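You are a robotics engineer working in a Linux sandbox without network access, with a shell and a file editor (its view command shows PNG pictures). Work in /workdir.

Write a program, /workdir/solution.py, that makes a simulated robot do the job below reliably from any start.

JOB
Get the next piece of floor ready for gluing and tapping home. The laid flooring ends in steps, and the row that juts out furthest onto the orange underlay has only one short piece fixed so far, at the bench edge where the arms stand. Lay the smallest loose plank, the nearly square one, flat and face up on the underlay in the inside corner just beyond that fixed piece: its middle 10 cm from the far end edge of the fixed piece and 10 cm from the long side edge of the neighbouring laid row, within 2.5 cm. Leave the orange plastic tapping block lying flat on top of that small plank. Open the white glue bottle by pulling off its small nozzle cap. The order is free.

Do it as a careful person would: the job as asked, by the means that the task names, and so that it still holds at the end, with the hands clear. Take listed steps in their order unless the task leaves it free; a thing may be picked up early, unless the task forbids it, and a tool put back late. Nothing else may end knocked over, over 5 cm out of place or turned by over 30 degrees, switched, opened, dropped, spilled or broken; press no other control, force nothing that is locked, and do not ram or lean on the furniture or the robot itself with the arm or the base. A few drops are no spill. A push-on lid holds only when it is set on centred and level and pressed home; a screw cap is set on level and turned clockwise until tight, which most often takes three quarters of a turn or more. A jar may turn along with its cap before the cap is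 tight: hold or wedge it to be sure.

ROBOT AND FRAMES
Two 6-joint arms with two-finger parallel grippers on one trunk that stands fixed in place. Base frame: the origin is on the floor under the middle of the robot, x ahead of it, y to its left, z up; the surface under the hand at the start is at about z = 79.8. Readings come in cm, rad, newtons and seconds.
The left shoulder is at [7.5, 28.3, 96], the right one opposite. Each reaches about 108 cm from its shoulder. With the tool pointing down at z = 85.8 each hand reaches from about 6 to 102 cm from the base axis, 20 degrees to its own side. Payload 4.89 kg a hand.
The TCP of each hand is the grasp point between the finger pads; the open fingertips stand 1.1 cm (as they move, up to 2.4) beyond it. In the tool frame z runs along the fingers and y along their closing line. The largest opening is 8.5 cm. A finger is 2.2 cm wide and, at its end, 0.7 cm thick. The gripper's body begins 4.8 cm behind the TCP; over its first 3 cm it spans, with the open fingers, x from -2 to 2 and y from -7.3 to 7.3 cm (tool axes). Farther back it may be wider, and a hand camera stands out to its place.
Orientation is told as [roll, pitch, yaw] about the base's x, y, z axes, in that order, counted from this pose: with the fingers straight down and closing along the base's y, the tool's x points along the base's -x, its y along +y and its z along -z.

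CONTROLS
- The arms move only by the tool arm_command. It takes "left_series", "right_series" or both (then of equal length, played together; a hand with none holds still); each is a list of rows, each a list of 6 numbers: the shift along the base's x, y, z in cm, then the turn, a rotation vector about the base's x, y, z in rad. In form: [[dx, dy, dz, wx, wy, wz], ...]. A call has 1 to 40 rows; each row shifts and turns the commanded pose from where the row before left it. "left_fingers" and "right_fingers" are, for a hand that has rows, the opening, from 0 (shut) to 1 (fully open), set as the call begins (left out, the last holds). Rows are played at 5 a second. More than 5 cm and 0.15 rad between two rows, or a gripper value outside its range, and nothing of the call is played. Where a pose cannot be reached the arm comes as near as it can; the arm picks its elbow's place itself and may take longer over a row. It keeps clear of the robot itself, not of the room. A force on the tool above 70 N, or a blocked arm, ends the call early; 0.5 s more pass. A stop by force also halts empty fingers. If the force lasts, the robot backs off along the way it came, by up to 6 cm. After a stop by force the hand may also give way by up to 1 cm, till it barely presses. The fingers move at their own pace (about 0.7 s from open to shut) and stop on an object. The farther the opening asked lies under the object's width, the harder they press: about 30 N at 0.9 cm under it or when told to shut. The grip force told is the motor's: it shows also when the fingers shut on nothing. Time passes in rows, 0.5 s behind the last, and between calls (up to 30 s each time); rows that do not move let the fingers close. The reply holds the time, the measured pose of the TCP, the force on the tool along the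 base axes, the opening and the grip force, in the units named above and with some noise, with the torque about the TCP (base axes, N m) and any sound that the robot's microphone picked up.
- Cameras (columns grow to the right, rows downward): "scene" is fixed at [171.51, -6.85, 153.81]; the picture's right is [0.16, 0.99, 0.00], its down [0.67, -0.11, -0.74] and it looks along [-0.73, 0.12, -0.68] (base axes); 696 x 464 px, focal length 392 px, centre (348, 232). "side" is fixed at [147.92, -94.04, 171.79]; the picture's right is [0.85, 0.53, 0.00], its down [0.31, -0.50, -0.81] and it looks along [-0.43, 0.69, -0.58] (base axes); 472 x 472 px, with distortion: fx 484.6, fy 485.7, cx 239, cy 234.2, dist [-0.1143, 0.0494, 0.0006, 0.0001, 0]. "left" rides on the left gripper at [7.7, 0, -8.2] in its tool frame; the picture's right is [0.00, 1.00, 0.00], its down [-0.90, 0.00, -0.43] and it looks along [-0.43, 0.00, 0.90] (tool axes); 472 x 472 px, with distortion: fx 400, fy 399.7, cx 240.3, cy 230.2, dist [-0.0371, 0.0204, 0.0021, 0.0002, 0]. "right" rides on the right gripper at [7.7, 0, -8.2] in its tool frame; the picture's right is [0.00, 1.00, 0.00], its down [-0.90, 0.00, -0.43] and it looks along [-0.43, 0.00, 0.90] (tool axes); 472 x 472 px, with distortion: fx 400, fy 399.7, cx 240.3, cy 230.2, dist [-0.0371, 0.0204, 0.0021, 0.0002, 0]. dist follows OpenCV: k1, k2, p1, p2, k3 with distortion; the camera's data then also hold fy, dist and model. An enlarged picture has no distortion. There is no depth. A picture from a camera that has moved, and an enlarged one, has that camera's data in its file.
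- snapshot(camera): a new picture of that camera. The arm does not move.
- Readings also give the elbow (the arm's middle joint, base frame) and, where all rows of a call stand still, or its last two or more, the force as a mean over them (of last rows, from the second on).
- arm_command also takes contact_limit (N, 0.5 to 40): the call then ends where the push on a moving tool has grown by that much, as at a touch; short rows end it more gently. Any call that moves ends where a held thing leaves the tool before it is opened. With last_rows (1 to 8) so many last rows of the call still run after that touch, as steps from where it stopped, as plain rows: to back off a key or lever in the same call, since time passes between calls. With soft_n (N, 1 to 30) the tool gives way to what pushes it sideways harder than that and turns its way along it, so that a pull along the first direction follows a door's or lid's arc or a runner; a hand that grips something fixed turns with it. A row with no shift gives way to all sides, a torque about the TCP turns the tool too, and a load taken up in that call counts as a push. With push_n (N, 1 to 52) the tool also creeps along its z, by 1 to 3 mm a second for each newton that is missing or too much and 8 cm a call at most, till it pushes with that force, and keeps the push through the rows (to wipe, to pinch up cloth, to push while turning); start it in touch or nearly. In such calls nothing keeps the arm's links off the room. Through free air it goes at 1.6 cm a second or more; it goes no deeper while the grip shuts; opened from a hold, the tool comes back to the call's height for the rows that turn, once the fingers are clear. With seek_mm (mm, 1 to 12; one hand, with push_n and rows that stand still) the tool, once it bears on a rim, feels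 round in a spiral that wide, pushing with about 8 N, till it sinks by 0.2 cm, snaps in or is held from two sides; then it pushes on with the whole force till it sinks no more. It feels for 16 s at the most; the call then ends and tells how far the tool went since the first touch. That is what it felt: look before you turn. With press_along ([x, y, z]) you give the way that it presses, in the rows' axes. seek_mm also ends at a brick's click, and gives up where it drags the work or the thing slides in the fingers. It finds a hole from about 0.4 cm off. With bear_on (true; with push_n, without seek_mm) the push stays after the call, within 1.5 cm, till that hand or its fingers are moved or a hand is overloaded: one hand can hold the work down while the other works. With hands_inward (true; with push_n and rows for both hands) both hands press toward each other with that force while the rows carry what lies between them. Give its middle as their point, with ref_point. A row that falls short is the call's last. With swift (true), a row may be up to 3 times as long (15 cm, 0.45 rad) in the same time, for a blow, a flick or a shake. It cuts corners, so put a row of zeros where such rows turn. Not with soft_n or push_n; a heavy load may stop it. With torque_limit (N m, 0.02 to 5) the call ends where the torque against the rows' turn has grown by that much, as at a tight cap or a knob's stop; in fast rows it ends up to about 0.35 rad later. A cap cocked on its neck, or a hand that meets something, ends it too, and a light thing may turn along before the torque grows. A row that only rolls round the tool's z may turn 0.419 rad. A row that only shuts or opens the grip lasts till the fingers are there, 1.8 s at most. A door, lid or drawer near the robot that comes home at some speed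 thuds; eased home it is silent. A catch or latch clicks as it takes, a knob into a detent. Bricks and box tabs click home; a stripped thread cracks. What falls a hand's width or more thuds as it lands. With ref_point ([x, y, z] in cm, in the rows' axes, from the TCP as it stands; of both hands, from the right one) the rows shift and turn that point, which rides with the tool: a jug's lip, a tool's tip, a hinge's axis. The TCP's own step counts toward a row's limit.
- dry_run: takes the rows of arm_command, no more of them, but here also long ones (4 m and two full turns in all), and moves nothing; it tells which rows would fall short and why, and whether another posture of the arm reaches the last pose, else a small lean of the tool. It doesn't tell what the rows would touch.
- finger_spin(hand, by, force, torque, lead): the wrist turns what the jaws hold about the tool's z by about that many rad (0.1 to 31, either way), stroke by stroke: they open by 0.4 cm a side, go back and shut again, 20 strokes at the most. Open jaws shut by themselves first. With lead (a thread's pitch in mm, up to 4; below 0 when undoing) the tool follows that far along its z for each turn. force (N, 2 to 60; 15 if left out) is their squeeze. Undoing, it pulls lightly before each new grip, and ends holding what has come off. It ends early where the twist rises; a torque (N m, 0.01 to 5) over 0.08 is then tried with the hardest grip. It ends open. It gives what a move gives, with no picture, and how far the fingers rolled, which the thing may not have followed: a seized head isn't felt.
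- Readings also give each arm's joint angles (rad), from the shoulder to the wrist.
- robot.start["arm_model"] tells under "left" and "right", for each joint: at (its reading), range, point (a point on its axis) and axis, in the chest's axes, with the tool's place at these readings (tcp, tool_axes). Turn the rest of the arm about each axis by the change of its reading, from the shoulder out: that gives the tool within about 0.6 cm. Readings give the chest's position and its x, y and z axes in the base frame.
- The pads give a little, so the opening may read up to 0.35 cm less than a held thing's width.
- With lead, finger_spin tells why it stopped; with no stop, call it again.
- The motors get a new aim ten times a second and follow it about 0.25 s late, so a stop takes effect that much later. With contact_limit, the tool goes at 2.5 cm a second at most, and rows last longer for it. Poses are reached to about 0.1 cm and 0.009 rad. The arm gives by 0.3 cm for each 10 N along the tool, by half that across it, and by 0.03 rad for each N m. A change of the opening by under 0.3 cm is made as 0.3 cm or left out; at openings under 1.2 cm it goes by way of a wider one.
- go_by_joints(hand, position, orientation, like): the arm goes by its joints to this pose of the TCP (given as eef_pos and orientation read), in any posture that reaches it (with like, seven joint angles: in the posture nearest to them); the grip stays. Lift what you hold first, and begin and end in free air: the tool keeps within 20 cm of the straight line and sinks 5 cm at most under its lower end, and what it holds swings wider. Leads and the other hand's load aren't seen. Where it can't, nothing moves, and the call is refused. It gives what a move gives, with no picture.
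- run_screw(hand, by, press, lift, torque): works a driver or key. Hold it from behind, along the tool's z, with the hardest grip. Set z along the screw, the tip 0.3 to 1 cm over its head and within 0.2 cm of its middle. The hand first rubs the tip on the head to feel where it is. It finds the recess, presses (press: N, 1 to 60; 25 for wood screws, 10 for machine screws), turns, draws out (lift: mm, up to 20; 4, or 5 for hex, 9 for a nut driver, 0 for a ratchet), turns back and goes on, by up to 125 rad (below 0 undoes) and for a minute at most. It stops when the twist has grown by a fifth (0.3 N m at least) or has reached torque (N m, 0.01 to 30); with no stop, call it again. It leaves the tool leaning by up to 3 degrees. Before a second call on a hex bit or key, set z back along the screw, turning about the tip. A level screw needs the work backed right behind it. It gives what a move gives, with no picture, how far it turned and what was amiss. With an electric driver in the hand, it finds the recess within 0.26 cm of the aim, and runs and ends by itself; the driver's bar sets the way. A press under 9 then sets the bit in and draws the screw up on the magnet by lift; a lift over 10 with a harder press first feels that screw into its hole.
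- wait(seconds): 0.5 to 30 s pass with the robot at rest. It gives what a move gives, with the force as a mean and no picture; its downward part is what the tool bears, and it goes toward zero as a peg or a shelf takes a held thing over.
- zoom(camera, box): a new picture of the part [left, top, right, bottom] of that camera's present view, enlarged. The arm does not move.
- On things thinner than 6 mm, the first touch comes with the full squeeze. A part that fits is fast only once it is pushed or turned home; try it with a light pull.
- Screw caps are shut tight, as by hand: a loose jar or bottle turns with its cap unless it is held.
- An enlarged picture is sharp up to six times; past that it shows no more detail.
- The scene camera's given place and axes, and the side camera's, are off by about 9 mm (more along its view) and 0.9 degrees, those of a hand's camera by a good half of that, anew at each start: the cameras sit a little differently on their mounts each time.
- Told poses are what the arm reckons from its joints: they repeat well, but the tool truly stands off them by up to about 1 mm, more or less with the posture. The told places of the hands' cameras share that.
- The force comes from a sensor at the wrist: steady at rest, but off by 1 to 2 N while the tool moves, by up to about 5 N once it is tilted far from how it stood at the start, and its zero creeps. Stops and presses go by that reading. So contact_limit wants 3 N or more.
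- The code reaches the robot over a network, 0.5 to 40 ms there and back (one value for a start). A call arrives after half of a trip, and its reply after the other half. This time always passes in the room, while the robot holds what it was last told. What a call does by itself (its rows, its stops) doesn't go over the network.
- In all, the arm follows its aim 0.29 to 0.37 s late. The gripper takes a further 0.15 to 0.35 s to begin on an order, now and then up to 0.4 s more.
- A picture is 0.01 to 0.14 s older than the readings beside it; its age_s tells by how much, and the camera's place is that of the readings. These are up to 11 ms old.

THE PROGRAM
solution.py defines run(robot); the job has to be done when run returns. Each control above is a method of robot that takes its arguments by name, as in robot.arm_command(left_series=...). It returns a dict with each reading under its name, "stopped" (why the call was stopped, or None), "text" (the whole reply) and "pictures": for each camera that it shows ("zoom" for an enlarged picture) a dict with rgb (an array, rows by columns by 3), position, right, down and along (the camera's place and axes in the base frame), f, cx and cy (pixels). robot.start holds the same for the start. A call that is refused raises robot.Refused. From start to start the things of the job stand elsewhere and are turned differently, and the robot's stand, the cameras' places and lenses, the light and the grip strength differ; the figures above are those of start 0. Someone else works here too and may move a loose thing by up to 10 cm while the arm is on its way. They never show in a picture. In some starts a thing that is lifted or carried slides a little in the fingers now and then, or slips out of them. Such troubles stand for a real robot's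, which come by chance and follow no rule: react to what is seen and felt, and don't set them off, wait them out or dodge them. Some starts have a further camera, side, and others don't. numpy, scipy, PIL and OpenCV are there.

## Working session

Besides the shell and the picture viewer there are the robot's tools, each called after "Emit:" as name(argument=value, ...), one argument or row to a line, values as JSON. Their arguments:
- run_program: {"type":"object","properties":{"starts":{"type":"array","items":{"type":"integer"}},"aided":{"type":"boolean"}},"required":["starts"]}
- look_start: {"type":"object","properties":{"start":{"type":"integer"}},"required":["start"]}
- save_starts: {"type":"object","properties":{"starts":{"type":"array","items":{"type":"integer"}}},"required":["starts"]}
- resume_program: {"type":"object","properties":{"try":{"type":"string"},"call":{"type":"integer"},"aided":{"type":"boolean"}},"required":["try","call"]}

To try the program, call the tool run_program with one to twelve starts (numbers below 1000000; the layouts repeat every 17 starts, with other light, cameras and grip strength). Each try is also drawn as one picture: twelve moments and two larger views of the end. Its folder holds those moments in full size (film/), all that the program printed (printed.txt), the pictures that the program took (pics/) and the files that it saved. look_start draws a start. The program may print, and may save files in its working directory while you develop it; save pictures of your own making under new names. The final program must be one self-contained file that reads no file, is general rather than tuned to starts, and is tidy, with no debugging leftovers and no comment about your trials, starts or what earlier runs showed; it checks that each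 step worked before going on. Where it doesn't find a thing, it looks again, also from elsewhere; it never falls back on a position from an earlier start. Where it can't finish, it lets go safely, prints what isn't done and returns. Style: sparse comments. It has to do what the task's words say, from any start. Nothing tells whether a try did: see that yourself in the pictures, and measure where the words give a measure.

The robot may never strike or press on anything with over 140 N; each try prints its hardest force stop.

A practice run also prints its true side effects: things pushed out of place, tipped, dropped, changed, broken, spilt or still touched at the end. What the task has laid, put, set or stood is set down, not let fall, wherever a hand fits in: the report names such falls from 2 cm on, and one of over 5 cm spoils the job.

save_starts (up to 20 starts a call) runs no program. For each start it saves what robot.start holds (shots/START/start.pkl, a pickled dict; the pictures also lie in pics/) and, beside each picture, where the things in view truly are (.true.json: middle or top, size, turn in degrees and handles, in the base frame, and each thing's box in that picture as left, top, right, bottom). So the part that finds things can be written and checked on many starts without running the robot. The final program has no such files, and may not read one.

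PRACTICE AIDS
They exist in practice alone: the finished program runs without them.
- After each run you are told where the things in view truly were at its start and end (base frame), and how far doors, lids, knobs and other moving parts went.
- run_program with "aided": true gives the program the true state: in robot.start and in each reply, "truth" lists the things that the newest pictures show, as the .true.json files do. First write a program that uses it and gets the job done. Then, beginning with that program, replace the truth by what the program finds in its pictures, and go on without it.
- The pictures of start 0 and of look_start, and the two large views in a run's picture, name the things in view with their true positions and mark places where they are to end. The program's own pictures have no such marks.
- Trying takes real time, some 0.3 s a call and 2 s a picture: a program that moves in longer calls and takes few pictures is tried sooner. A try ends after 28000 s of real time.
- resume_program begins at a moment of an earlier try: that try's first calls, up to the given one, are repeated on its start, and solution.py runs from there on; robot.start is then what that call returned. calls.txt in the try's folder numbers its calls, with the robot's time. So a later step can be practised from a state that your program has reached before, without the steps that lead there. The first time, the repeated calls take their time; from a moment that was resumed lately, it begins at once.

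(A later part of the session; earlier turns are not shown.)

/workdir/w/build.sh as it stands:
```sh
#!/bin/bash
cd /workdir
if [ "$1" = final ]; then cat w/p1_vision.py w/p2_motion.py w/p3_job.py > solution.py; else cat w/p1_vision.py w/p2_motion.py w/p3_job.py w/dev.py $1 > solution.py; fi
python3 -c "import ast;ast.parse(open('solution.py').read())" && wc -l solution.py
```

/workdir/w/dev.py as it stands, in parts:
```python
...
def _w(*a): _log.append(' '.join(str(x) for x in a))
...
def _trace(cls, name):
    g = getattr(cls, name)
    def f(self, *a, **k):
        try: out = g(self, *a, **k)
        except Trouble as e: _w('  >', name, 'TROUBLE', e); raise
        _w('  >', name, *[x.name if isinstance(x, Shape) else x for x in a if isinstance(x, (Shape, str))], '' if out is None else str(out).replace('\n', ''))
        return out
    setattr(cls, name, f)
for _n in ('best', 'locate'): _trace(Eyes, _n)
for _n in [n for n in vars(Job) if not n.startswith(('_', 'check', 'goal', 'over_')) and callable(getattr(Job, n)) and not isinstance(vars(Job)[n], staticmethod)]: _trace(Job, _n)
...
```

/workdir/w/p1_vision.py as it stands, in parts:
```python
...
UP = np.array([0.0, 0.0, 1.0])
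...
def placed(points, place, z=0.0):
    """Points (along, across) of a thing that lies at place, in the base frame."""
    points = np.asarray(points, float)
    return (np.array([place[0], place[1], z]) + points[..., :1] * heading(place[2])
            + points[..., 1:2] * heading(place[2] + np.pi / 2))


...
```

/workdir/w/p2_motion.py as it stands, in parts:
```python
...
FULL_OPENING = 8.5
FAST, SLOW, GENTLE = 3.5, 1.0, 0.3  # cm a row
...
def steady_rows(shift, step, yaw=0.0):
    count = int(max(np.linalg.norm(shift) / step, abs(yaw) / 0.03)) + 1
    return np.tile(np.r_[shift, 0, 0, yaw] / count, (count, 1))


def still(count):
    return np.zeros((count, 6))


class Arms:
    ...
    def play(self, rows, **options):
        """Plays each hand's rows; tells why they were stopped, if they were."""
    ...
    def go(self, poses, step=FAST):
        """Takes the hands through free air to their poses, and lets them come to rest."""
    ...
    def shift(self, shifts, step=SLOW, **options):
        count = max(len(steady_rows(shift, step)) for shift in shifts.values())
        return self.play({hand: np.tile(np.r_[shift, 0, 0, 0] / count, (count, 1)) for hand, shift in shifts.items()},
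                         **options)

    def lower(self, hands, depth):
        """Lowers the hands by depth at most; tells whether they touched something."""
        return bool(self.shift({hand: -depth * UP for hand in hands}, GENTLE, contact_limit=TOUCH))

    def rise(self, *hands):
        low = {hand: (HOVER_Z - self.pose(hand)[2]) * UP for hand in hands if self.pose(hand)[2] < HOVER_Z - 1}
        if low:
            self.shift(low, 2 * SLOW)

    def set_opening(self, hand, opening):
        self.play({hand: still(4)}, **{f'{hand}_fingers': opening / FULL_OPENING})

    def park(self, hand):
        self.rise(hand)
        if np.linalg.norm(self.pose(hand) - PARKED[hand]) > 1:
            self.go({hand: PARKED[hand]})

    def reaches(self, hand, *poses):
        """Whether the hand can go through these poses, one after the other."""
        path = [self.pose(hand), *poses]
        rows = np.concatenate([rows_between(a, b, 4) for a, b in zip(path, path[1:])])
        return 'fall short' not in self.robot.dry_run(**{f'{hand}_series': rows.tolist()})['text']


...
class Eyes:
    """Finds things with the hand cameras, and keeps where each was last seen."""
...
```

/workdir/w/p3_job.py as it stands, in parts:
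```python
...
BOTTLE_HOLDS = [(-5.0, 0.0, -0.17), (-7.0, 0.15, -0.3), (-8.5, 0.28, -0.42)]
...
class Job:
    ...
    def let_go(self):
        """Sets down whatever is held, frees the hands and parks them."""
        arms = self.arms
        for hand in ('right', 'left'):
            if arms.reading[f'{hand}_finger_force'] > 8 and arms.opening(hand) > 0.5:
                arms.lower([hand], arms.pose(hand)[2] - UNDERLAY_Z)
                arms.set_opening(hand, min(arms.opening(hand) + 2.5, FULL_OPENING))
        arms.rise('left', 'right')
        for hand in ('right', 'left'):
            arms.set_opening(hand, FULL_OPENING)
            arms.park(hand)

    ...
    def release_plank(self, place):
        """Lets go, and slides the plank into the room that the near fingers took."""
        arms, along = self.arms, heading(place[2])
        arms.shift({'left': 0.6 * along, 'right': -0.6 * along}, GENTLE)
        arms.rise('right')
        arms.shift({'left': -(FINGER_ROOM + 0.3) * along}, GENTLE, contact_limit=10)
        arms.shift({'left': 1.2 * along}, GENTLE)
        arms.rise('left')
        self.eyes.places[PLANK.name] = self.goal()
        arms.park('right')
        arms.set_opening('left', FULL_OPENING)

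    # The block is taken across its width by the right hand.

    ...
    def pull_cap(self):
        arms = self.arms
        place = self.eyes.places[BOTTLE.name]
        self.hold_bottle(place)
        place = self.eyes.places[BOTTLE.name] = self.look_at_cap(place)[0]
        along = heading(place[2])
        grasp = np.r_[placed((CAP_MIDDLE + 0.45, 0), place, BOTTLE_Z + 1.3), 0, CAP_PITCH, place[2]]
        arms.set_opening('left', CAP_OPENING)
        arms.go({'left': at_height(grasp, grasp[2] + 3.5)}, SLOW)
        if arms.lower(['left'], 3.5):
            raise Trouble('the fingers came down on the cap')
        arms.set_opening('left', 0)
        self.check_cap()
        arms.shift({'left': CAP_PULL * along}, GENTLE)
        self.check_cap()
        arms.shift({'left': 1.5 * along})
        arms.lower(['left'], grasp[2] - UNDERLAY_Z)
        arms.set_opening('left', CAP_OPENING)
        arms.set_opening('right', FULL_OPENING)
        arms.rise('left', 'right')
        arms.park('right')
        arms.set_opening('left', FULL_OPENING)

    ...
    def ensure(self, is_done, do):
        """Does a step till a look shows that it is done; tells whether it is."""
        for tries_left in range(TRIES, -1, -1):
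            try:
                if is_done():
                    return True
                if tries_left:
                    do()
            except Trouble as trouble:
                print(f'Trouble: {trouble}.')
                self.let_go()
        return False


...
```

View /workdir/runs/009_start0/film.png

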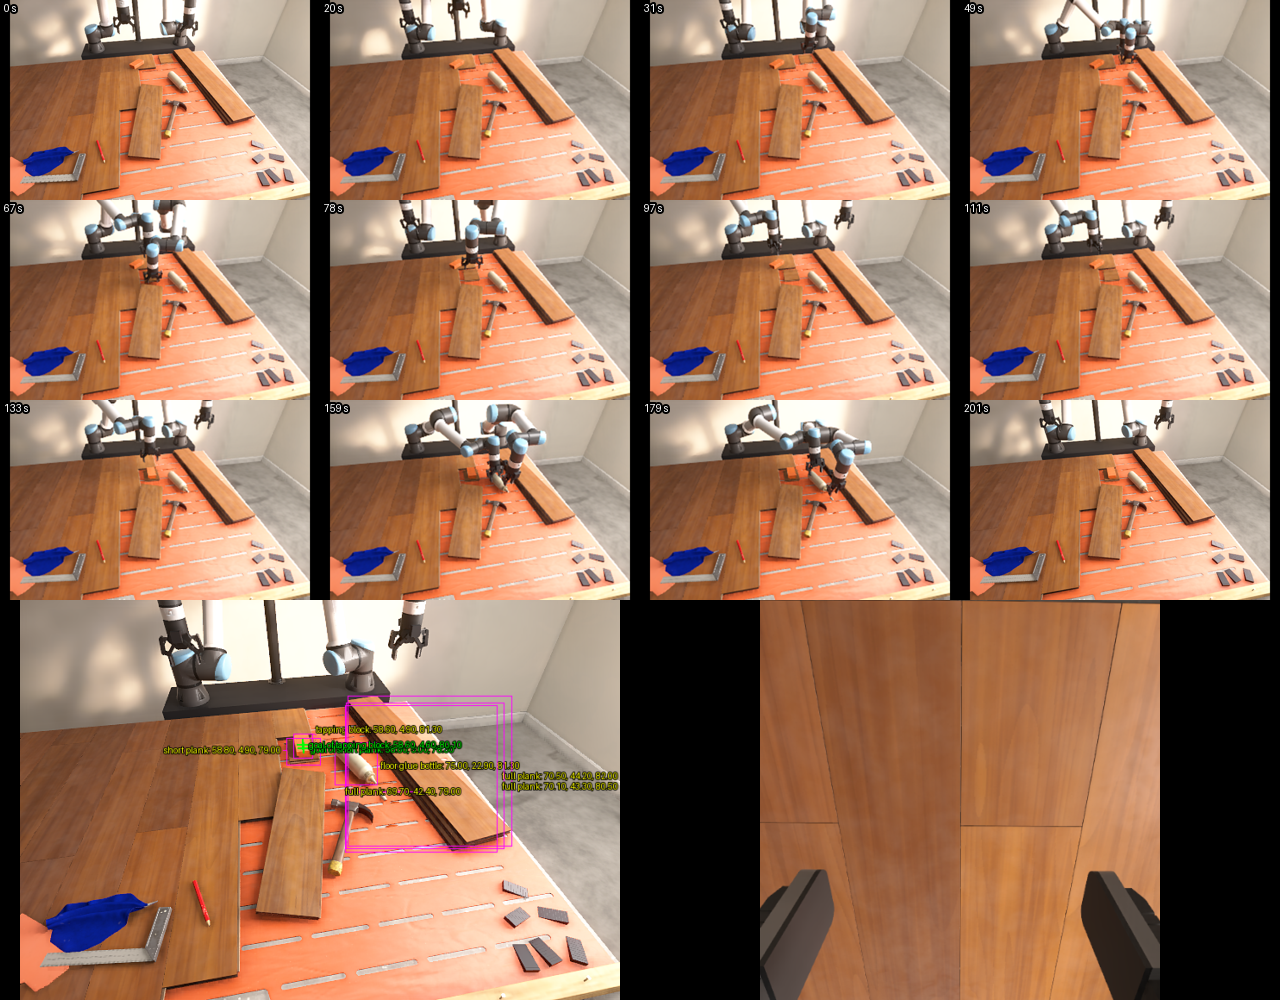

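```bash
cd /workdir; python3 - <<'EOF'
s=open('w/p3_job.py').read()
s=s.replace("""        arms.park('right')
        arms.set_opening('left', FULL_OPENING)

    # The block""","""        self.let_go()

    # The block""")
s=s.replace("""        arms.shift({'left': 1.5 * along})
""","")
s=s.replace("""        arms.rise('left', 'right')
        arms.park('right')
        arms.set_opening('left', FULL_OPENING)
""","""        self.let_go()
""")
open('w/p3_job.py','w').write(s)
s=open('w/dev.py').read()
s=s.replace("for _n in ('best', 'locate'): _trace(Eyes, _n)","""_trace(Eyes, 'locate')
_best = Eyes.best
def _b(self, view, shape, centre, radius):
    out = _best(self, view, shape, centre, radius)
    if radius < 20 or out.score > 0.7: _w('  > best', shape.name, out.place, round(float(out.score), 2))
    return out
Eyes.best = _b""")
open('w/dev.py','w').write(s)
EOF
cat > w/tr.sh <<'EOF'
#!/bin/bash
# condensed log: truth changes outside of carrying, troubles
for d in "$@"; do echo "== $d"; grep -nE "TROUBLE|Traceback|Error|dry_run" $d/log.txt | cut -c1-200; done
EOF
chmod +x w/tr.sh; w/build.sh
```

```text
873 solution.py
```

Emit:
run_program(
  starts=[1,2,3,4,5,6,7,8,9,10,11,12],
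  aided=true,
)

```text
start 1: the program ran to its end; ended at 187 s after 104 calls; force stops 0; side effects: none; picture: runs/010_start1/film.png
truly, at the start (base frame, cm): short plank middle [35.3, 16.3, 79.0], turned 180.0 degrees; next row top [94.8, -1.0, 78.3], turned -90.0 degrees; tapping block middle [45.6, -15.6, 81.3], turned -119.0 degrees; floor glue bottle middle [75.0, 17.8, 81.3], turned -73.0 degrees; full plank middle [70.5, 39.2, 82.0], turned -82.0 degrees; full plank middle [70.1, 38.3, 80.5], turned -83.0 degrees; full plank middle [69.7, 37.4, 79.0], turned -83.0 degrees; nozzle cap middle [85.7, 21.1, 81.3], turned -73.0 degrees
truly, at the end (base frame, cm): short plank middle [59.1, -0.2, 79.0], turned 179.0 degrees; next row top [94.8, -1.0, 78.3], turned -90.0 degrees; tapping block middle [58.4, -0.3, 81.3], turned -91.0 degrees; floor glue bottle middle [75.0, 17.8, 81.3], turned -73.0 degrees; full plank middle [70.5, 39.2, 82.0], turned -82.0 degrees; full plank middle [70.1, 38.3, 80.5], turned -83.0 degrees; full plank middle [69.7, 37.4, 79.0], turned -83.0 degrees
True True True

start 2: the program ran to its end; ended at 252 s after 139 calls; force stops 0; side effects: none; picture: runs/010_start2/film.png
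truly, at the start (base frame, cm): short plank middle [30.3, 21.2, 79.0], turned 180.0 degrees; next row top [89.8, 4.0, 78.3], turned -90.0 degrees; tapping block middle [35.1, -0.1, 81.3], turned -178.0 degrees; floor glue bottle middle [70.0, 22.8, 81.3], turned -73.0 degrees; full plank middle [65.5, 44.2, 82.0], turned -82.0 degrees; full plank middle [65.1, 43.3, 80.5], turned -83.0 degrees; full plank middle [64.7, 42.4, 79.0], turned -84.0 degrees; nozzle cap middle [80.7, 26.1, 81.3], turned -73.0 degrees
truly, at the end (base frame, cm): short plank middle [53.8, 5.3, 79.0], turned -179.0 degrees; next row top [89.8, 4.0, 78.3], turned -90.0 degrees; tapping block middle [53.7, 5.5, 81.3], turned -89.0 degrees; floor glue bottle middle [70.0, 22.9, 81.3], turned -73.0 degrees; full plank middle [65.5, 44.2, 82.0], turned -82.0 degrees; full plank middle [65.1, 43.3, 80.5], turned -83.0 degrees; full plank middle [64.7, 42.4, 79.0], turned -84.0 degrees
Trouble: the block is not held.
True True True

start 3: the program ran to its end; ended at 223 s after 120 calls; force stops 0; side effects: none; picture: runs/010_start3/film.png
truly, at the start (base frame, cm): short plank middle [30.3, 21.2, 79.0], turned 180.0 degrees; next row top [89.8, 4.0, 78.3], turned -90.0 degrees; tapping block middle [33.3, 3.1, 81.3], turned 172.0 degrees; floor glue bottle middle [70.0, 22.8, 81.3], turned -73.0 degrees; full plank middle [65.5, 44.2, 82.0], turned -82.0 degrees; full plank middle [65.1, 43.3, 80.5], turned -83.0 degrees; full plank middle [64.7, 42.4, 79.0], turned -84.0 degrees; nozzle cap middle [80.7, 26.1, 81.3], turned -73.0 degrees
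truly, at the end (base frame, cm): short plank middle [54.1, 4.6, 79.0], turned 179.0 degrees; next row top [89.8, 4.0, 78.3], turned -90.0 degrees; tapping block middle [53.9, 4.5, 81.3], turned 90.0 degrees; floor glue bottle middle [70.0, 22.9, 81.3], turned -73.0 degrees; full plank middle [65.5, 44.2, 82.0], turned -82.0 degrees; full plank middle [65.1, 43.3, 80.5], turned -83.0 degrees; full plank middle [64.7, 42.4, 79.0], turned -84.0 degrees
True True True

start 4: the program ran to its end; ended at 189 s after 101 calls; force stops 0; side effects: none; picture: runs/010_start4/film.png
truly, at the start (base frame, cm): short plank middle [30.3, 16.3, 79.0], turned 180.0 degrees; next row top [89.8, -1.0, 78.3], turned -90.0 degrees; tapping block middle [31.0, -14.3, 81.3], turned -135.0 degrees; floor glue bottle middle [70.0, 17.8, 81.3], turned -73.0 degrees; full plank middle [65.5, 39.2, 82.0], turned -82.0 degrees; full plank middle [65.1, 38.3, 80.5], turned -83.0 degrees; full plank middle [64.7, 37.4, 79.0], turned -83.0 degrees; nozzle cap middle [80.7, 21.1, 81.3], turned -73.0 degrees
truly, at the end (base frame, cm): short plank middle [54.0, -0.4, 79.0], turned 179.0 degrees; next row top [89.8, -1.0, 78.3], turned -90.0 degrees; tapping block middle [53.6, -0.3, 81.3], turned -90.0 degrees; floor glue bottle middle [70.0, 18.1, 81.3], turned -73.0 degrees; full plank middle [65.5, 39.2, 82.0], turned -82.0 degrees; full plank middle [65.1, 38.3, 80.5], turned -83.0 degrees; full plank middle [64.7, 37.4, 79.0], turned -83.0 degrees
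True True True

start 5: the program ran to its end; ended at 218 s after 118 calls; force stops 0; side effects: none; picture: runs/010_start5/film.png
truly, at the start (base frame, cm): short plank middle [30.3, 16.2, 79.0], turned 180.0 degrees; next row top [89.8, -1.0, 78.3], turned -90.0 degrees; tapping block middle [44.3, -40.9, 81.3], turned 3.0 degrees; floor glue bottle middle [70.0, 17.8, 81.3], turned -73.0 degrees; full plank middle [65.5, 39.2, 82.0], turned -82.0 degrees; full plank middle [65.1, 38.3, 80.5], turned -83.0 degrees; full plank middle [64.7, 37.4, 79.0], turned -84.0 degrees; nozzle cap middle [80.7, 21.1, 81.3], turned -73.0 degrees
truly, at the end (base frame, cm): short plank middle [53.9, 0.3, 79.0], turned -179.0 degrees; next row top [89.8, -1.0, 78.3], turned -90.0 degrees; tapping block middle [53.5, 0.3, 81.3], turned 90.0 degrees; floor glue bottle middle [70.0, 17.9, 81.3], turned -73.0 degrees; full plank middle [65.5, 39.2, 82.0], turned -82.0 degrees; full plank middle [65.1, 38.3, 80.5], turned -83.0 degrees; full plank middle [64.7, 37.4, 79.0], turned -84.0 degrees
Trouble: the fingers came down on the block.
True True True

start 6: the program ran to its end; ended at 188 s after 102 calls; force stops 0; side effects: none; picture: runs/010_start6/film.png
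truly, at the start (base frame, cm): short plank middle [30.3, 21.3, 79.0], turned 180.0 degrees; next row top [89.8, 4.0, 78.3], turned -90.0 degrees; tapping block middle [35.9, -27.3, 81.3], turned -38.0 degrees; floor glue bottle middle [70.0, 22.8, 81.3], turned -73.0 degrees; full plank middle [65.5, 44.2, 82.0], turned -82.0 degrees; full plank middle [65.1, 43.3, 80.5], turned -83.0 degrees; full plank middle [64.7, 42.4, 79.0], turned -83.0 degrees; nozzle cap middle [80.7, 26.1, 81.3], turned -73.0 degrees
truly, at the end (base frame, cm): short plank middle [53.9, 4.6, 79.0], turned 179.0 degrees; next row top [89.8, 4.0, 78.3], turned -90.0 degrees; tapping block middle [53.6, 4.6, 81.3], turned -91.0 degrees; floor glue bottle middle [70.0, 22.8, 81.3], turned -73.0 degrees; full plank middle [65.5, 44.2, 82.0], turned -82.0 degrees; full plank middle [65.1, 43.3, 80.5], turned -83.0 degrees; full plank middle [64.7, 42.4, 79.0], turned -83.0 degrees
True True True

start 7: the program ran to its end; ended at 193 s after 102 calls; force stops 0; side effects: none; picture: runs/010_start7/film.png
truly, at the start (base frame, cm): short plank middle [30.3, 21.2, 79.0], turned 180.0 degrees; next row top [89.8, 4.0, 78.3], turned -90.0 degrees; tapping block middle [27.6, -16.8, 81.3], turned -148.0 degrees; floor glue bottle middle [70.0, 22.8, 81.3], turned -73.0 degrees; full plank middle [65.5, 44.2, 82.0], turned -82.0 degrees; full plank middle [65.1, 43.3, 80.5], turned -83.0 degrees; full plank middle [64.7, 42.4, 79.0], turned -84.0 degrees; nozzle cap middle [80.7, 26.1, 81.3], turned -73.0 degrees
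truly, at the end (base frame, cm): short plank middle [54.1, 4.8, 79.0], turned 179.0 degrees; next row top [89.8, 4.0, 78.3], turned -90.0 degrees; tapping block middle [53.6, 4.8, 81.3], turned -91.0 degrees; floor glue bottle middle [70.0, 22.9, 81.3], turned -73.0 degrees; full plank middle [65.5, 44.2, 82.0], turned -82.0 degrees; full plank middle [65.1, 43.3, 80.5], turned -83.0 degrees; full plank middle [64.7, 42.4, 79.0], turned -84.0 degrees
True True True

start 8: the program ran to its end; ended at 190 s after 101 calls; force stops 0; side effects: none; picture: runs/010_start8/film.png
truly, at the start (base frame, cm): short plank middle [30.3, 11.2, 79.0], turned 180.0 degrees; next row top [89.8, -6.0, 78.3], turned -90.0 degrees; tapping block middle [46.1, -50.3, 81.3], turned 157.0 degrees; floor glue bottle middle [70.0, 12.8, 81.3], turned -73.0 degrees; full plank middle [65.5, 34.2, 82.0], turned -82.0 degrees; full plank middle [65.1, 33.3, 80.5], turned -83.0 degrees; full plank middle [64.7, 32.4, 79.0], turned -84.0 degrees; nozzle cap middle [80.7, 16.1, 81.3], turned -73.0 degrees
truly, at the end (base frame, cm): short plank middle [53.9, -5.4, 79.0], turned 179.0 degrees; next row top [89.8, -6.0, 78.3], turned -90.0 degrees; tapping block middle [53.7, -5.4, 81.3], turned 90.0 degrees; floor glue bottle middle [70.0, 12.8, 81.3], turned -73.0 degrees; full plank middle [65.5, 34.2, 82.0], turned -82.0 degrees; full plank middle [65.1, 33.3, 80.5], turned -83.0 degrees; full plank middle [64.7, 32.4, 79.0], turned -84.0 degrees
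True True True

start 9: the program ran to its end; ended at 307 s after 155 calls; force stops 0; side effects: none; picture: runs/010_start9/film.png
truly, at the start (base frame, cm): short plank middle [35.3, 21.2, 79.0], turned 180.0 degrees; next row top [94.8, 4.0, 78.3], turned -90.0 degrees; tapping block middle [34.5, -38.3, 81.3], turned 166.0 degrees; floor glue bottle middle [75.0, 22.8, 81.3], turned -73.0 degrees; full plank middle [70.5, 44.2, 82.0], turned -82.0 degrees; full plank middle [70.1, 43.3, 80.5], turned -83.0 degrees; full plank middle [69.7, 42.4, 79.0], turned -84.0 degrees; nozzle cap middle [85.7, 26.1, 81.3], turned -73.0 degrees
truly, at the end (base frame, cm): short plank middle [58.8, 5.3, 79.0], turned -179.0 degrees; next row top [94.8, 4.0, 78.3], turned -90.0 degrees; tapping block middle [58.4, 5.4, 81.3], turned 91.0 degrees; floor glue bottle middle [66.6, 20.9, 81.3], turned -71.0 degrees; full plank middle [70.5, 44.2, 82.0], turned -82.0 degrees; full plank middle [70.1, 43.3, 80.5], turned -83.0 degrees; full plank middle [69.7, 42.4, 79.0], turned -84.0 degrees
Trouble: the bottle is not held.
Trouble: the bottle is not held.
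Trouble: the bottle is not held.
Trouble: the bottle is not held.
Trouble: the bottle is not held.
True True False

start 10: the program ran to its end; ended at 190 s after 103 calls; force stops 0; side effects: none; picture: runs/010_start10/film.png
truly, at the start (base frame, cm): short plank middle [35.3, 16.2, 79.0], turned 180.0 degrees; next row top [94.8, -1.0, 78.3], turned -90.0 degrees; tapping block middle [49.6, -21.5, 81.3], turned 111.0 degrees; floor glue bottle middle [75.0, 17.8, 81.3], turned -73.0 degrees; full plank middle [70.5, 39.2, 82.0], turned -82.0 degrees; full plank middle [70.1, 38.3, 80.5], turned -83.0 degrees; full plank middle [69.7, 37.4, 79.0], turned -84.0 degrees; nozzle cap middle [85.7, 21.1, 81.3], turned -73.0 degrees
truly, at the end (base frame, cm): short plank middle [63.0, 7.4, 79.0], turned 179.0 degrees; next row top [94.8, -1.0, 78.3], turned -90.0 degrees; tapping block middle [58.5, -0.8, 80.0], turned 89.0 degrees; floor glue bottle middle [74.8, 18.7, 81.3], turned -74.0 degrees; full plank middle [70.5, 39.2, 82.0], turned -82.0 degrees; full plank middle [70.1, 38.3, 80.5], turned -83.0 degrees; full plank middle [69.7, 37.4, 79.0], turned -84.0 degrees
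True True True

start 11: the program ran to its end; ended at 185 s after 101 calls; force stops 0; side effects: none; picture: runs/010_start11/film.png
truly, at the start (base frame, cm): short plank middle [30.3, 21.2, 79.0], turned 180.0 degrees; next row top [89.8, 4.0, 78.3], turned -90.0 degrees; tapping block middle [33.6, -6.5, 81.3], turned 150.0 degrees; floor glue bottle middle [70.0, 22.8, 81.3], turned -73.0 degrees; full plank middle [65.5, 44.2, 82.0], turned -82.0 degrees; full plank middle [65.1, 43.3, 80.5], turned -83.0 degrees; full plank middle [64.7, 42.4, 79.0], turned -84.0 degrees
truly, at the end (base frame, cm): short plank middle [54.0, 4.5, 79.0], turned 179.0 degrees; next row top [89.8, 4.0, 78.3], turned -90.0 degrees; tapping block middle [53.9, 4.3, 81.3], turned 90.0 degrees; floor glue bottle middle [70.0, 22.8, 81.3], turned -73.0 degrees; full plank middle [65.5, 44.2, 82.0], turned -82.0 degrees; full plank middle [65.1, 43.3, 80.5], turned -83.0 degrees; full plank middle [64.7, 42.4, 79.0], turned -84.0 degrees
True True True

start 12: the program ran to its end; ended at 211 s after 117 calls; force stops 0; side effects: none; picture: runs/010_start12/film.png
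truly, at the start (base frame, cm): short plank middle [30.3, 11.2, 79.0], turned 180.0 degrees; next row top [89.8, -6.0, 78.3], turned -90.0 degrees; tapping block middle [52.7, -45.7, 81.3], turned -151.0 degrees; floor glue bottle middle [70.0, 12.8, 81.3], turned -73.0 degrees; full plank middle [65.5, 34.2, 82.0], turned -82.0 degrees; full plank middle [65.1, 33.3, 80.5], turned -83.0 degrees; full plank middle [64.7, 32.4, 79.0], turned -84.0 degrees; nozzle cap middle [80.7, 16.1, 81.3], turned -73.0 degrees
truly, at the end (base frame, cm): short plank middle [54.0, -4.7, 79.0], turned -179.0 degrees; next row top [89.8, -6.0, 78.3], turned -90.0 degrees; tapping block middle [53.9, -4.8, 81.3], turned -89.0 degrees; floor glue bottle middle [70.0, 12.8, 81.3], turned -73.0 degrees; full plank middle [65.5, 34.2, 82.0], turned -82.0 degrees; full plank middle [65.1, 33.3, 80.5], turned -83.0 degrees; full plank middle [64.7, 32.4, 79.0], turned -84.0 degrees
Trouble: the fingers came down on the block.
True True True
```

```bash
cd /workdir; cat > w/lg.sh <<'EOF'
#!/bin/bash
# lg.sh dir pattern before after
grep -m${5:-1} -B$3 -A$4 -E "$2" runs/$1/log.txt | sed -E 's/STOP stopped in row ([0-9]+) \((left|right) hand\).*/STOP\1\2/; s/ +/ /g; s/\[ /[/g' | cut -c1-190
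EOF
chmod +x w/lg.sh; echo 2; w/lg.sh 010_start2 TROUBLE 14 1; echo 5;  w/lg.sh 010_start5 TROUBLE 9 1; echo 12;  w/lg.sh 010_start12 TROUBLE 9 1; echo 9;  w/lg.sh 010_start9 TROUBLE 16 18; echo 10; w/lg.sh 010_start10 "plank_is_laid True" 3 36
```

```text
2
 > locate left small plank [30.21 21.31 0. ]
 > plank_is_laid False
 > route_for_plank (array([[30.21, 21.31, 0. ], [54.6 , 7.44, 0.01], [54.6 , 5.46, 0.02]]), np.float64(0.23667894516150234))
19 t 28.0 L [45.02 48.06 108. ] [0. 0. 0.] F[-0.7 0.1 -0.1] o8.53/0.1 
21 t 31.2 R [35.83 0.19 97.3 ] [0. 0.29 0.01] F[-0.5 -0.3 1.5] o8.53/0.0 
22 snapshot {'camera': 'right'}
 > best tapping block [34.97 0.12 -1.54] 1.0
 > locate right tapping block [34.97 0.12 -1.54]
23 t 35.5 R [35.03 0.2 92.05] [-0.01 0.01 -1.54] F[-0.2 -0.5 0.3] o8.53/0.1 
24 t 37.4 R [34.96 0.11 85.78] [0. -0. -1.53] F[-0.3 0.3 0.6] o8.53/0.1 
 TRUTH tapping block [25.4 0.2 81.3 -173. 0. ]
25 t 41.6 {'contact_limit': 5.0} R [34.97 0.12 80.89] [0. -0. -1.53] F[-0.3 0.4 0.9] o8.53/0.2 STOP19right
26 t 42.6 R [34.91 0.08 82.17] [0. -0. -1.53] F[-0.3 -0.4 0. ] o8.53/0.1 
27 t 45.0 {'right_fingers': 0.0} R [34.91 0.08 82.17] [0. -0. -1.53] F[-0.3 0.3 0.5] o0.0/24.3 
 > move_block TROUBLE the block is not held
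 > lay_plank TROUBLE the block is not held
5
 > block_is_on_plank False
53 t 96.6 R [45.13 -40.92 97.41] [-0. 0.3 0. ] F[-0.2 -0.3 0.4] o8.53/0.0 
54 snapshot {'camera': 'right'}
 > best tapping block [44.27 -40.93 -1.53] 1.0
 > locate right tapping block [44.27 -40.93 -1.53]
55 t 101.0 R [44.36 -40.95 91.91] [0.01 0.01 -1.53] F[0. 0.5 0.3] o8.53/0.1 
56 t 102.8 R [44.24 -40.86 85.8 ] [-0.01 0. -1.52] F[0.4 0.5 0.3] o8.53/0.1 
 TRUTH tapping block [40.1 -36.4 81.3 4. 0. ]
57 t 105.1 {'contact_limit': 5.0} R [44.27 -40.89 83.83] [-0.01 0. -1.52] F[0.7 0.2 1. ] o8.53/0.3 STOP9right
 > move_block TROUBLE the fingers came down on the block
 > put_block_on_plank TROUBLE the fingers came down on the block
12
 > block_is_on_plank False
52 t 93.4 R [53.61 -45.52 97.3 ] [0.01 0.3 0. ] F[-0.3 -0.1 0.6] o8.52/0.1 
53 snapshot {'camera': 'right'}
 > best tapping block [52.71 -45.5 -1.05] 0.99
 > locate right tapping block [52.71 -45.5 -1.05]
54 t 96.9 R [52.62 -45.52 92. ] [-0. -0.01 -1.06] F[0. 0.3 0.2] o8.52/0.1 
55 t 98.8 R [52.68 -45.52 85.88] [0. 0. -1.05] F[0.3 0.2 0.4] o8.52/0.1 
 TRUTH tapping block [48.8 -53.1 81.3 -148. 0. ]
56 t 101.0 {'contact_limit': 5.0} R [52.68 -45.51 83.89] [0. 0. -1.05] F[0.4 0.1 1.9] o8.52/0.6 STOP9right
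 > move_block TROUBLE the fingers came down on the block
 > put_block_on_plank TROUBLE the fingers came down on the block
9
 > locate right tapping block [58.29 5.6 0.02]
 > block_is_on_plank True
 > ensure True
68 t 128.4 R [34.94 -35. 108.01] [0. -0. 0.] F[-0.3 -0.1 -0.1] o8.52/0.1 
70 t 131.9 L [75.7 23.09 97.38] [0. 0.3 -0. ] F[-0.5 0. -0.4] o8.52/0.0 
71 snapshot {'camera': 'left'}
 > best glue bottle [74.92 22.89 0.3 ] 0.99
 > locate left glue bottle [74.92 22.89 0.3 ]
72 t 133.9 L [85.69 26.23 89.05] [-0. 0.21 0.3 ] F[-0.2 0.7 -0.1] o8.52/0.0 
73 snapshot {'camera': 'left'}
 > look_at_cap (array([75.03, 22.82, 0.3 ]), np.float64(1.0))
 > cap_is_off False
75 t 139.1 R [70.14 21.39 92.04] [0. -0.17 0.3 ] F[-0.4 -0.3 0.4] o8.52/0.0 
76 t 140.8 R [70.16 21.39 86.59] [-0. -0.17 0.3 ] F[-0.5 0.1 0.1] o8.52/0.0 
77 t 144.8 {'contact_limit': 5.0} R [70.18 21.37 81.71] [-0. -0.17 0.3 ] F[-0.6 -0.2 0.4] o8.52/0.0 
78 t 146.7 {'right_fingers': 0.6823529411764706} R [70.19 21.35 81.7 ] [-0. -0.17 0.3 ] F[-0.3 -0.8 0.6] o6.0/3.0 
 > hold_bottle TROUBLE the bottle is not held
 > pull_cap TROUBLE the bottle is not held
79 t 148.7 L [85.71 26.19 91.96] [-0. 0.21 0.3 ] F[-0.6 0.6 -0.9] o8.52/0.0 R [70.12 21.38 92.03] [0. -0.17 0.3 ] F[-0.8 -0.3 -4.3] o6.0/3.8 
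 TRUTH floor glue bottle [74. 22.6 87.5 -79. 130. ]
 TRUTH nozzle cap [82.1 25.1 80.3 -79. 130. ]
80 t 150.7 {'right_fingers': 1.0} R [70.13 21.38 92.03] [0. -0.17 0.3 ] F[-0.4 0.2 0.6] o8.52/0.1 heard: thud
 TRUTH floor glue bottle [69.4 21.3 81.3 -72. 90. ]
 TRUTH nozzle cap [80. 24.8 81.3 -72. 90. ]
81 t 155.8 R [34.89 -35. 108. ] [-0. -0. -0.] F[-0.3 0.1 0. ] o8.52/0.0 
82 t 157.2 {'left_fingers': 1.0} L [85.68 26.21 91.97] [-0. 0.21 0.3 ] F[-0.2 0. -0.4] o8.52/0.0 
83 t 161.1 L [44.93 48.07 107.89] [0. -0. 0.] F[0. 0. 0.1] o8.52/0.1 
 > let_go 
85 t 164.6 L [75.74 22.82 97.36] [0.01 0.3 0. ] F[-0.3 -0.3 -0.9] o8.52/0.0 
86 snapshot {'camera': 'left'}
 > best glue bottle [69.3 21.43 0.31] 0.98
88 t 166.2 L [70.18 21.44 97.38] [-0.01 0.3 -0. ] F[0. 0.1 -0.8] o8.52/0.0 
89 snapshot {'camera': 'left'}
 > best glue bottle [69.29 21.46 0.32] 1.0
 > locate left glue bottle [69.29 21.46 0.32]
10
46 snapshot {'camera': 'left'}
 > best small plank [58.62 -0.53 -0.02] 0.95
 > locate left small plank [58.62 -0.53 -0.02]
 > plank_is_laid True
 > ensure True
47 t 89.8 L [45.03 48.01 107.9 ] [-0.01 -0. -0. ] F[0.3 -0.3 -0.2] o8.53/0.1 
49 t 92.3 R [50.35 -21.39 97.27] [0. 0.3 0. ] F[1.5 -0.8 -0.7] o8.53/0.1 
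50 snapshot {'camera': 'right'}
 > best tapping block [49.5 -21.46 0.37] 1.0
 > locate right tapping block [49.5 -21.46 0.37]
 > block_is_on_plank False
52 t 93.6 R [50.43 -21.47 97.39] [0. 0.3 0. ] F[1.2 -0.5 -0.6] o8.53/0.0 
53 snapshot {'camera': 'right'}
 > best tapping block [49.5 -21.44 0.37] 1.0
 > locate right tapping block [49.5 -21.44 0.37]
54 t 96.0 R [49.36 -21.4 91.93] [-0.01 -0.01 0.37] F[1.3 -0.2 0.7] o8.53/0.1 
55 t 97.8 R [49.5 -21.43 85.85] [0. 0. 0.37] F[1.1 0.1 0.6] o8.53/0.1 
56 t 102.1 {'contact_limit': 5.0} R [49.57 -21.41 80.89] [0. 0. 0.37] F[1.6 -0.2 2.2] o8.53/0.4 STOP19right
57 t 103.1 R [49.52 -21.44 82.17] [0. 0. 0.37] F[0.8 -0.8 -0.9] o8.53/0.0 
58 t 105.4 {'right_fingers': 0.0} R [49.53 -21.44 82.19] [0. 0. 0.37] F[0.5 0. -0.3] o6.01/37.4 
59 t 106.6 R [49.51 -21.44 83.51] [0. 0. 0.37] F[0.5 -0.3 -1.8] o6.01/37.6 
 TRUTH tapping block [49.6 -21.4 82.6 111. 0. ]
60 t 110.8 R [58.63 -0.46 83.46] [-0. 0. -0.01] F[0.2 -1.5 0.4] o6.12/37.9 
 TRUTH short plank [62.9 7.3 79. 179. 0. ]
 TRUTH tapping block [58.5 -0.6 80.9 89. 11. ]
 TRUTH floor glue bottle [74.8 18.7 81.3 -74. 90. ]
 TRUTH nozzle cap [85.5 21.8 81.3 -74. 90. ]
61 t 112.0 {'contact_limit': 5.0} R [58.71 -0.45 83.35] [-0. -0.01 -0.01] F[1.4 -0.6 0.7] o6.12/38.1 STOP3right
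62 t 112.9 R [58.64 -0.55 83.38] [-0. -0. -0.01] F[1. -1. 0.4] o6.12/37.9 
63 t 115.1 {'right_fingers': 1.0} R [58.64 -0.55 83.38] [-0. -0. -0.01] F[1.2 -0.8 0.5] o8.53/0.1 
 TRUTH tapping block [58.5 -0.8 80. 89. 5. ]
64 t 116.7 R [58.63 -0.5 91.97] [-0. -0. -0.01] F[0.2 -0.6 -0.3] o8.53/0.1 
 > move_block 
 > put_block_on_plank 
66 t 118.4 R [59.61 -0.42 97.34] [-0. 0.3 -0.01] F[1.9 0.5 -1.1] o8.53/0.0 
67 snapshot {'camera': 'right'}
 > best tapping block [57.89 -0.73 -0.06] 0.81
 > locate right tapping block [57.89 -0.73 -0.06]
 > block_is_on_plank True
 > ensure True
```

```bash
cd /workdir; for d in runs/010_start*; do echo -n "${d#*start}: "; grep -m1 "right_fingers': 0.68" $d/log.txt | sed 's/.* o//' | tr '\n' ' '; grep -m1 "right_fingers': 0.0" $d/log.txt | sed 's/.* o//'| tr '\n' ' '; grep -m1 "left_fingers': 0.0" $d/log.txt | sed 's/.* o//' | tr '\n' ' '; grep "hands_inward" $d/log.txt | sed -E 's/.*L (\[[^]]*\]).*F(\[[^]]*\]).*R (\[[^]]*\]).*F(\[[^]]*\]).*/\1\2\3\4/; s/ +/ /g' | tr '\n' ' '; grep look_at_cap $d/log.txt | sed -E 's/.*float64\(([0-9.]{1,4}).*/\1/' | tr '\n' ' '; echo; done
cat > w/t_drag.py <<'EOF'

def _run(robot):
    job = Job(robot); arms = job.arms
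    arms.go({'left': np.array([58.8, 4.9, 92, 0, 0, 0])})
    for opening, push, d in ((6.0, 6, (2, 2)), (6.0, 12, (-2, -2)), (0, 6, (2, 2)), (0, 15, (-2, -2))):
        c = robot.T['short plank']
        arms.set_opening('left', opening)
        arms.go({'left': np.array([c[0], c[1], 84, 0, 0, 0])})
        arms.lower(['left'], 4)
        arms.play({'left': np.r_[still(4), steady_rows(np.r_[d, 0], GENTLE)]}, push_n=push)
        arms.shift({'left': 2 * UP})
EOF
w/build.sh w/t_drag.py
```

```text
1: 6.0/19.4  6.0/32.6  1.59/32.8  [43.99 15.59 80.93][20.3 -2.2 0.7][26.44 16.33 80.53][-20. 3.3 1.8] 1.0 1.0 0.0 
10: 6.01/18.3  6.01/37.4  1.6/38.3  [44.16 16.12 80.94][20.5 0.3 -0.4][26.56 16.1 80.66][-20.8 -1.2 4.2] 1.0 1.0 0.0 
11: 6.01/19.3  6.01/33.1  1.56/32.3  [39.32 20.98 80.99][18.9 0. -0.1][21.7 21.07 80.55][-19.5 0.4 1.7] 1.0 1.0 0.0 
12: 6.0/16.4  6.0/42.2  1.6/43.3  [39.32 11.02 80.95][19.6 -0.8 -1.3][21.7 11.15 80.69][-20.6 0.7 2.7] 1.0 1.0 0.0 
2: 5.99/17.6  0.0/24.3  1.59/29.4  [38.88 21.34 80.96][19.9 1.6 -0.7][21.2 21.33 80.63][-18.7 -0.7 2.3] 1.0 1.0 0.0 
3: 6.01/17.8  6.01/23.8  1.6/23.7  [39.21 21.33 81. ][21.2 1.1 -0.2][21.66 21.22 80.61][-21.5 -1.2 2.1] 1.0 1.0 0.0 
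4: 6.01/20.2  6.01/41.2  1.6/41.5  [39.18 16.36 80.94][19.1 -0.4 -0.5][21.66 16.33 80.55][-18.6 2. 1.7] 1.0 1.0 0.0 
5: 5.98/20.9  5.98/42.5  1.6/43.0  [38.94 16.09 80.95][19. 0. -0.3][21.35 16.11 80.59][-19.5 -0.1 -0.2] 1.0 1.0 0.0 
6: 6.01/18.0  6.01/29.4  1.55/29.5  [39.02 20.61 81.03][20.1 -2. -0.2][21.43 21.43 80.66][-20.3 3.5 1.8] 1.0 1.0 0.0 
7: 5.99/17.8  5.99/29.9  1.55/29.8  [39.28 21.27 80.94][19. -0.8 -0.1][21.66 21.29 80.58][-19.6 -0.6 1.5] 1.0 1.0 0.0 
8: 5.98/19.0  5.98/38.5  1.61/38.3  [39.23 11.23 81.06][19.9 -0.2 0.6][21.64 11.15 80.56][-19.4 0.1 2.6] 1.0 1.0 0.0 
9: 6.0/3.0  6.0/20.9  [44.24 21.28 80.97][19.4 0.6 -0.7][26.6 21.34 80.55][-20.2 -1. 0.5] 1.0 1.0 1.0 1.0 1.0 1.0 
884 solution.py
```

Emit:
resume_program(
  try="009_start0",
  call=42,
  aided=true,
)

```text
start 0: the program ran to its end; ended at 122 s after 21 calls; force stops 0; side effects: none; picture: runs/011_start0/film.png
truly, at the start (base frame, cm): short plank middle [35.3, 21.3, 79.0], turned 180.0 degrees; next row top [94.8, 4.0, 78.3], turned -90.0 degrees; tapping block middle [42.6, -5.3, 81.3], turned -137.0 degrees; floor glue bottle middle [75.0, 22.8, 81.3], turned -73.0 degrees; full plank middle [70.5, 44.2, 82.0], turned -82.0 degrees; full plank middle [70.1, 43.3, 80.5], turned -83.0 degrees; full plank middle [69.7, 42.4, 79.0], turned -83.0 degrees; nozzle cap middle [85.7, 26.1, 81.3], turned -73.0 degrees
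truly, at the end (base frame, cm): short plank middle [59.2, 5.3, 79.0], turned 179.0 degrees; next row top [94.8, 4.0, 78.3], turned -90.0 degrees; tapping block middle [42.6, -5.3, 81.3], turned -137.0 degrees; floor glue bottle middle [75.0, 22.8, 81.3], turned -73.0 degrees; nozzle cap middle [85.7, 26.1, 81.3], turned -73.0 degrees; full plank middle [69.7, 42.4, 79.0], turned -83.0 degrees; full plank middle [70.1, 43.3, 80.5], turned -83.0 degrees; claw hammer middle [105.9, 11.2, 79.7], turned 155.0 degrees; full plank middle [70.5, 44.2, 82.0], turned -82.0 degrees; cut plank middle [101.0, -2.2, 80.0], turned -102.0 degrees
```

```bash
cd /workdir; w/lg.sh 011_start0 "^1 t" 3 40
```

```text
 TRUTH tapping block [42.6 -5.3 81.3 -137. 0. ]
 TRUTH floor glue bottle [75. 22.8 81.3 -73. 90. ]
 TRUTH nozzle cap [85.7 26.1 81.3 -73. 90. ]
1 t 79.9 L [58.78 4.98 91.98] [-0. -0. 0.] F[0.1 -0.3 -0.3] o8.51/0.1 
2 t 81.8 {'left_fingers': 0.7058823529411765} L [58.78 4.98 91.98] [-0. -0. 0.] F[-0.1 -0.3 -0.2] o6.04/0.0 
3 t 83.5 L [58.83 4.88 83.98] [0. 0. -0.01] F[0.1 -0.3 0. ] o6.04/0.1 
4 t 86.1 {'contact_limit': 5.0} L [58.84 4.84 81.67] [0. 0. -0.01] F[0.2 -0.7 0.9] o6.04/0.1 STOP10left
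5 t 89.6 {'push_n': 6} L [60.8 6.73 81.64] [-0. 0. -0.01] F[-2. -2.1 6.7] o6.11/1.7 
 TRUTH short plank [60.8 6.7 79. 179. 0. ]
6 t 90.9 L [60.82 6.83 83.38] [0. 0. -0.01] F[0.1 -0.4 -0.3] o6.04/0.2 
7 t 92.4 {'left_fingers': 0.7058823529411765} L [60.83 6.82 83.4 ] [0. 0. -0.01] F[0.3 -0.4 -0.4] o6.04/0.0 
8 t 93.8 L [60.82 6.73 84.01] [0. 0. 0.] F[0.4 -0.1 -0.4] o6.04/0.0 
9 t 96.5 {'contact_limit': 5.0} L [60.85 6.73 81.65] [0. 0. 0.] F[-0.4 -0.1 1.2] o6.04/0.8 STOP11left
10 t 100.0 {'push_n': 12} L [58.96 4.77 81.63] [0.01 -0.01 0. ] F[2.9 1.9 10. ] o6.11/3.2 
 TRUTH short plank [59. 5.4 79. 179. 0. ]
11 t 101.3 L [58.79 4.71 83.12] [0. -0. 0.] F[0. 0. -0.3] o6.01/0.1 
12 t 103.4 {'left_fingers': 0.0} L [58.79 4.71 83.12] [0. -0. 0.] F[0. -0.3 -0.3] o0.0/24.1 
13 t 104.7 L [59.02 5.43 84.04] [0. 0.01 0. ] F[-0.4 -0.3 -0.3] o0.0/23.3 
14 t 107.0 {'contact_limit': 5.0} L [59.01 5.43 82.17] [0. 0.01 0. ] F[0.3 -0.4 0.6] o0.0/20.6 STOP9left
15 t 110.5 {'push_n': 6} L [61.01 7.29 82.17] [-0. 0. 0.] F[-1.9 -2.2 5.3] o0.0/19.9 
 TRUTH short plank [61. 7.2 79. 179. 0. ]
16 t 111.8 L [61.03 7.38 83.91] [0. 0.01 0. ] F[0. -0.1 -0.4] o0.0/23.4 
17 t 113.3 {'left_fingers': 0.0} L [61.03 7.38 83.91] [0. 0.01 0. ] F[-0.2 -0.3 -0.5] o0.0/23.6 
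18 t 114.6 L [61. 7.28 84. ] [0. -0. 0.] F[0. -0.1 -0.4] o0.0/23.6 
19 t 117.0 {'contact_limit': 5.0} L [60.99 7.21 82.19] [0. -0. 0.] F[0.4 -0.3 0.9] o0.0/19.9 STOP9left
20 t 120.5 {'push_n': 15} L [59.28 5.34 82.17] [0. -0.01 0. ] F[3.9 3.3 14.7] o0.0/20.0 
 TRUTH short plank [59.3 5.3 79. 179. 0. ]
21 t 121.8 L [58.96 5.23 83.44] [0. 0. 0.] F[-0.1 -0.4 -0.1] o0.0/23.5 
```

```bash
cd /workdir; cat > w/t_reach.py <<'EOF'

def _run(robot):
    job = Job(robot); arms = job.arms
    arms.go({'left': np.array([70, 25, 95, 0, 0, 0])})
    for dx, dy in ((0,0),(5,0),(10,0),(0,5),(7,7),(0,-10),(7,-7),(-10,0)):
        place = np.array([75 + dx, 22.8 + dy, 0.297])
        out = []
        for pitch in (0.21, 0.1, 0.0, -0.1, -0.2):
            p = lambda s, z: np.r_[placed((s, 0), place, z), 0, pitch, place[2]]
            out.append(''.join('x.'[1 - arms.reaches('left', *q)] for q in ([p(11.2, 89)], [p(16, 82.6)], [p(16, 92)])))
        print(dx, dy, 'L', out)
    arms.park('left')
    arms.go({'right': np.array([60, 10, 95, 0, 0, 0])})
    for dx, dy in ((0,0),(5,0),(10,0),(0,5),(7,7),(0,-10),(7,-7),(-10,0)):
        place = np.array([75 + dx, 22.8 + dy, 0.297])
        out = []
        for along, roll, pitch in BOTTLE_HOLDS + [(-8.5, 0.33, -0.55)]:
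            p = lambda z: np.r_[placed((along, 0), place, z), roll, pitch, place[2]]
            out.append(''.join('x.'[1 - arms.reaches('right', q)] for q in (p(92), p(81.6))))
        print(dx, dy, 'R', out)
EOF
w/build.sh w/t_reach.py
```

```text
893 solution.py
```

Emit:
resume_program(
  try="009_start0",
  call=42,
  aided=true,
)

```text
start 0: the program ran to its end; ended at 90 s after 187 calls; force stops 0; side effects: none; picture: runs/012_start0/film.png
truly, at the start (base frame, cm): short plank middle [35.3, 21.3, 79.0], turned 180.0 degrees; next row top [94.8, 4.0, 78.3], turned -90.0 degrees; tapping block middle [42.6, -5.3, 81.3], turned -137.0 degrees; floor glue bottle middle [75.0, 22.8, 81.3], turned -73.0 degrees; full plank middle [70.5, 44.2, 82.0], turned -82.0 degrees; full plank middle [70.1, 43.3, 80.5], turned -83.0 degrees; full plank middle [69.7, 42.4, 79.0], turned -83.0 degrees; nozzle cap middle [85.7, 26.1, 81.3], turned -73.0 degrees
truly, at the end (base frame, cm): short plank middle [58.8, 4.9, 79.0], turned 179.0 degrees; next row top [94.8, 4.0, 78.3], turned -90.0 degrees; tapping block middle [42.6, -5.3, 81.3], turned -137.0 degrees; floor glue bottle middle [75.0, 22.8, 81.3], turned -73.0 degrees; nozzle cap middle [85.7, 26.1, 81.3], turned -73.0 degrees; full plank middle [70.5, 44.2, 82.0], turned -82.0 degrees; full plank middle [69.7, 42.4, 79.0], turned -83.0 degrees; full plank middle [70.1, 43.3, 80.5], turned -83.0 degrees; claw hammer middle [105.9, 11.2, 79.7], turned 155.0 degrees
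0 0 L ['xxx', 'xxx', 'xxx', 'xxx', 'xxx']
5 0 L ['x..', 'x..', 'xxx', 'xxx', 'xxx']
10 0 L ['...', '...', 'x..', 'x..', 'xx.']
0 5 L ['xxx', 'xxx', 'xxx', 'xxx', 'xxx']
7 7 L ['...', 'x..', 'xx.', 'xxx', 'xxx']
0 -10 L ['xx.', 'xxx', 'xxx', 'xxx', 'xxx']
7 -7 L ['...', '...', 'x..', 'xx.', 'xxx']
-10 0 L ['xxx', 'xxx', 'xxx', 'xxx', 'xxx']
0 0 R ['xx', 'xx', 'xx', 'xx']
5 0 R ['xx', 'xx', 'xx', 'xx']
10 0 R ['..', 'xx', 'xx', 'xx']
0 5 R ['xx', 'xx', 'xx', 'xx']
7 7 R ['..', 'xx', 'xx', 'xx']
0 -10 R ['xx', 'xx', 'xx', 'xx']
7 -7 R ['xx', 'xx', 'xx', 'xx']
-10 0 R ['xx', 'xx', 'xx', 'xx']
```

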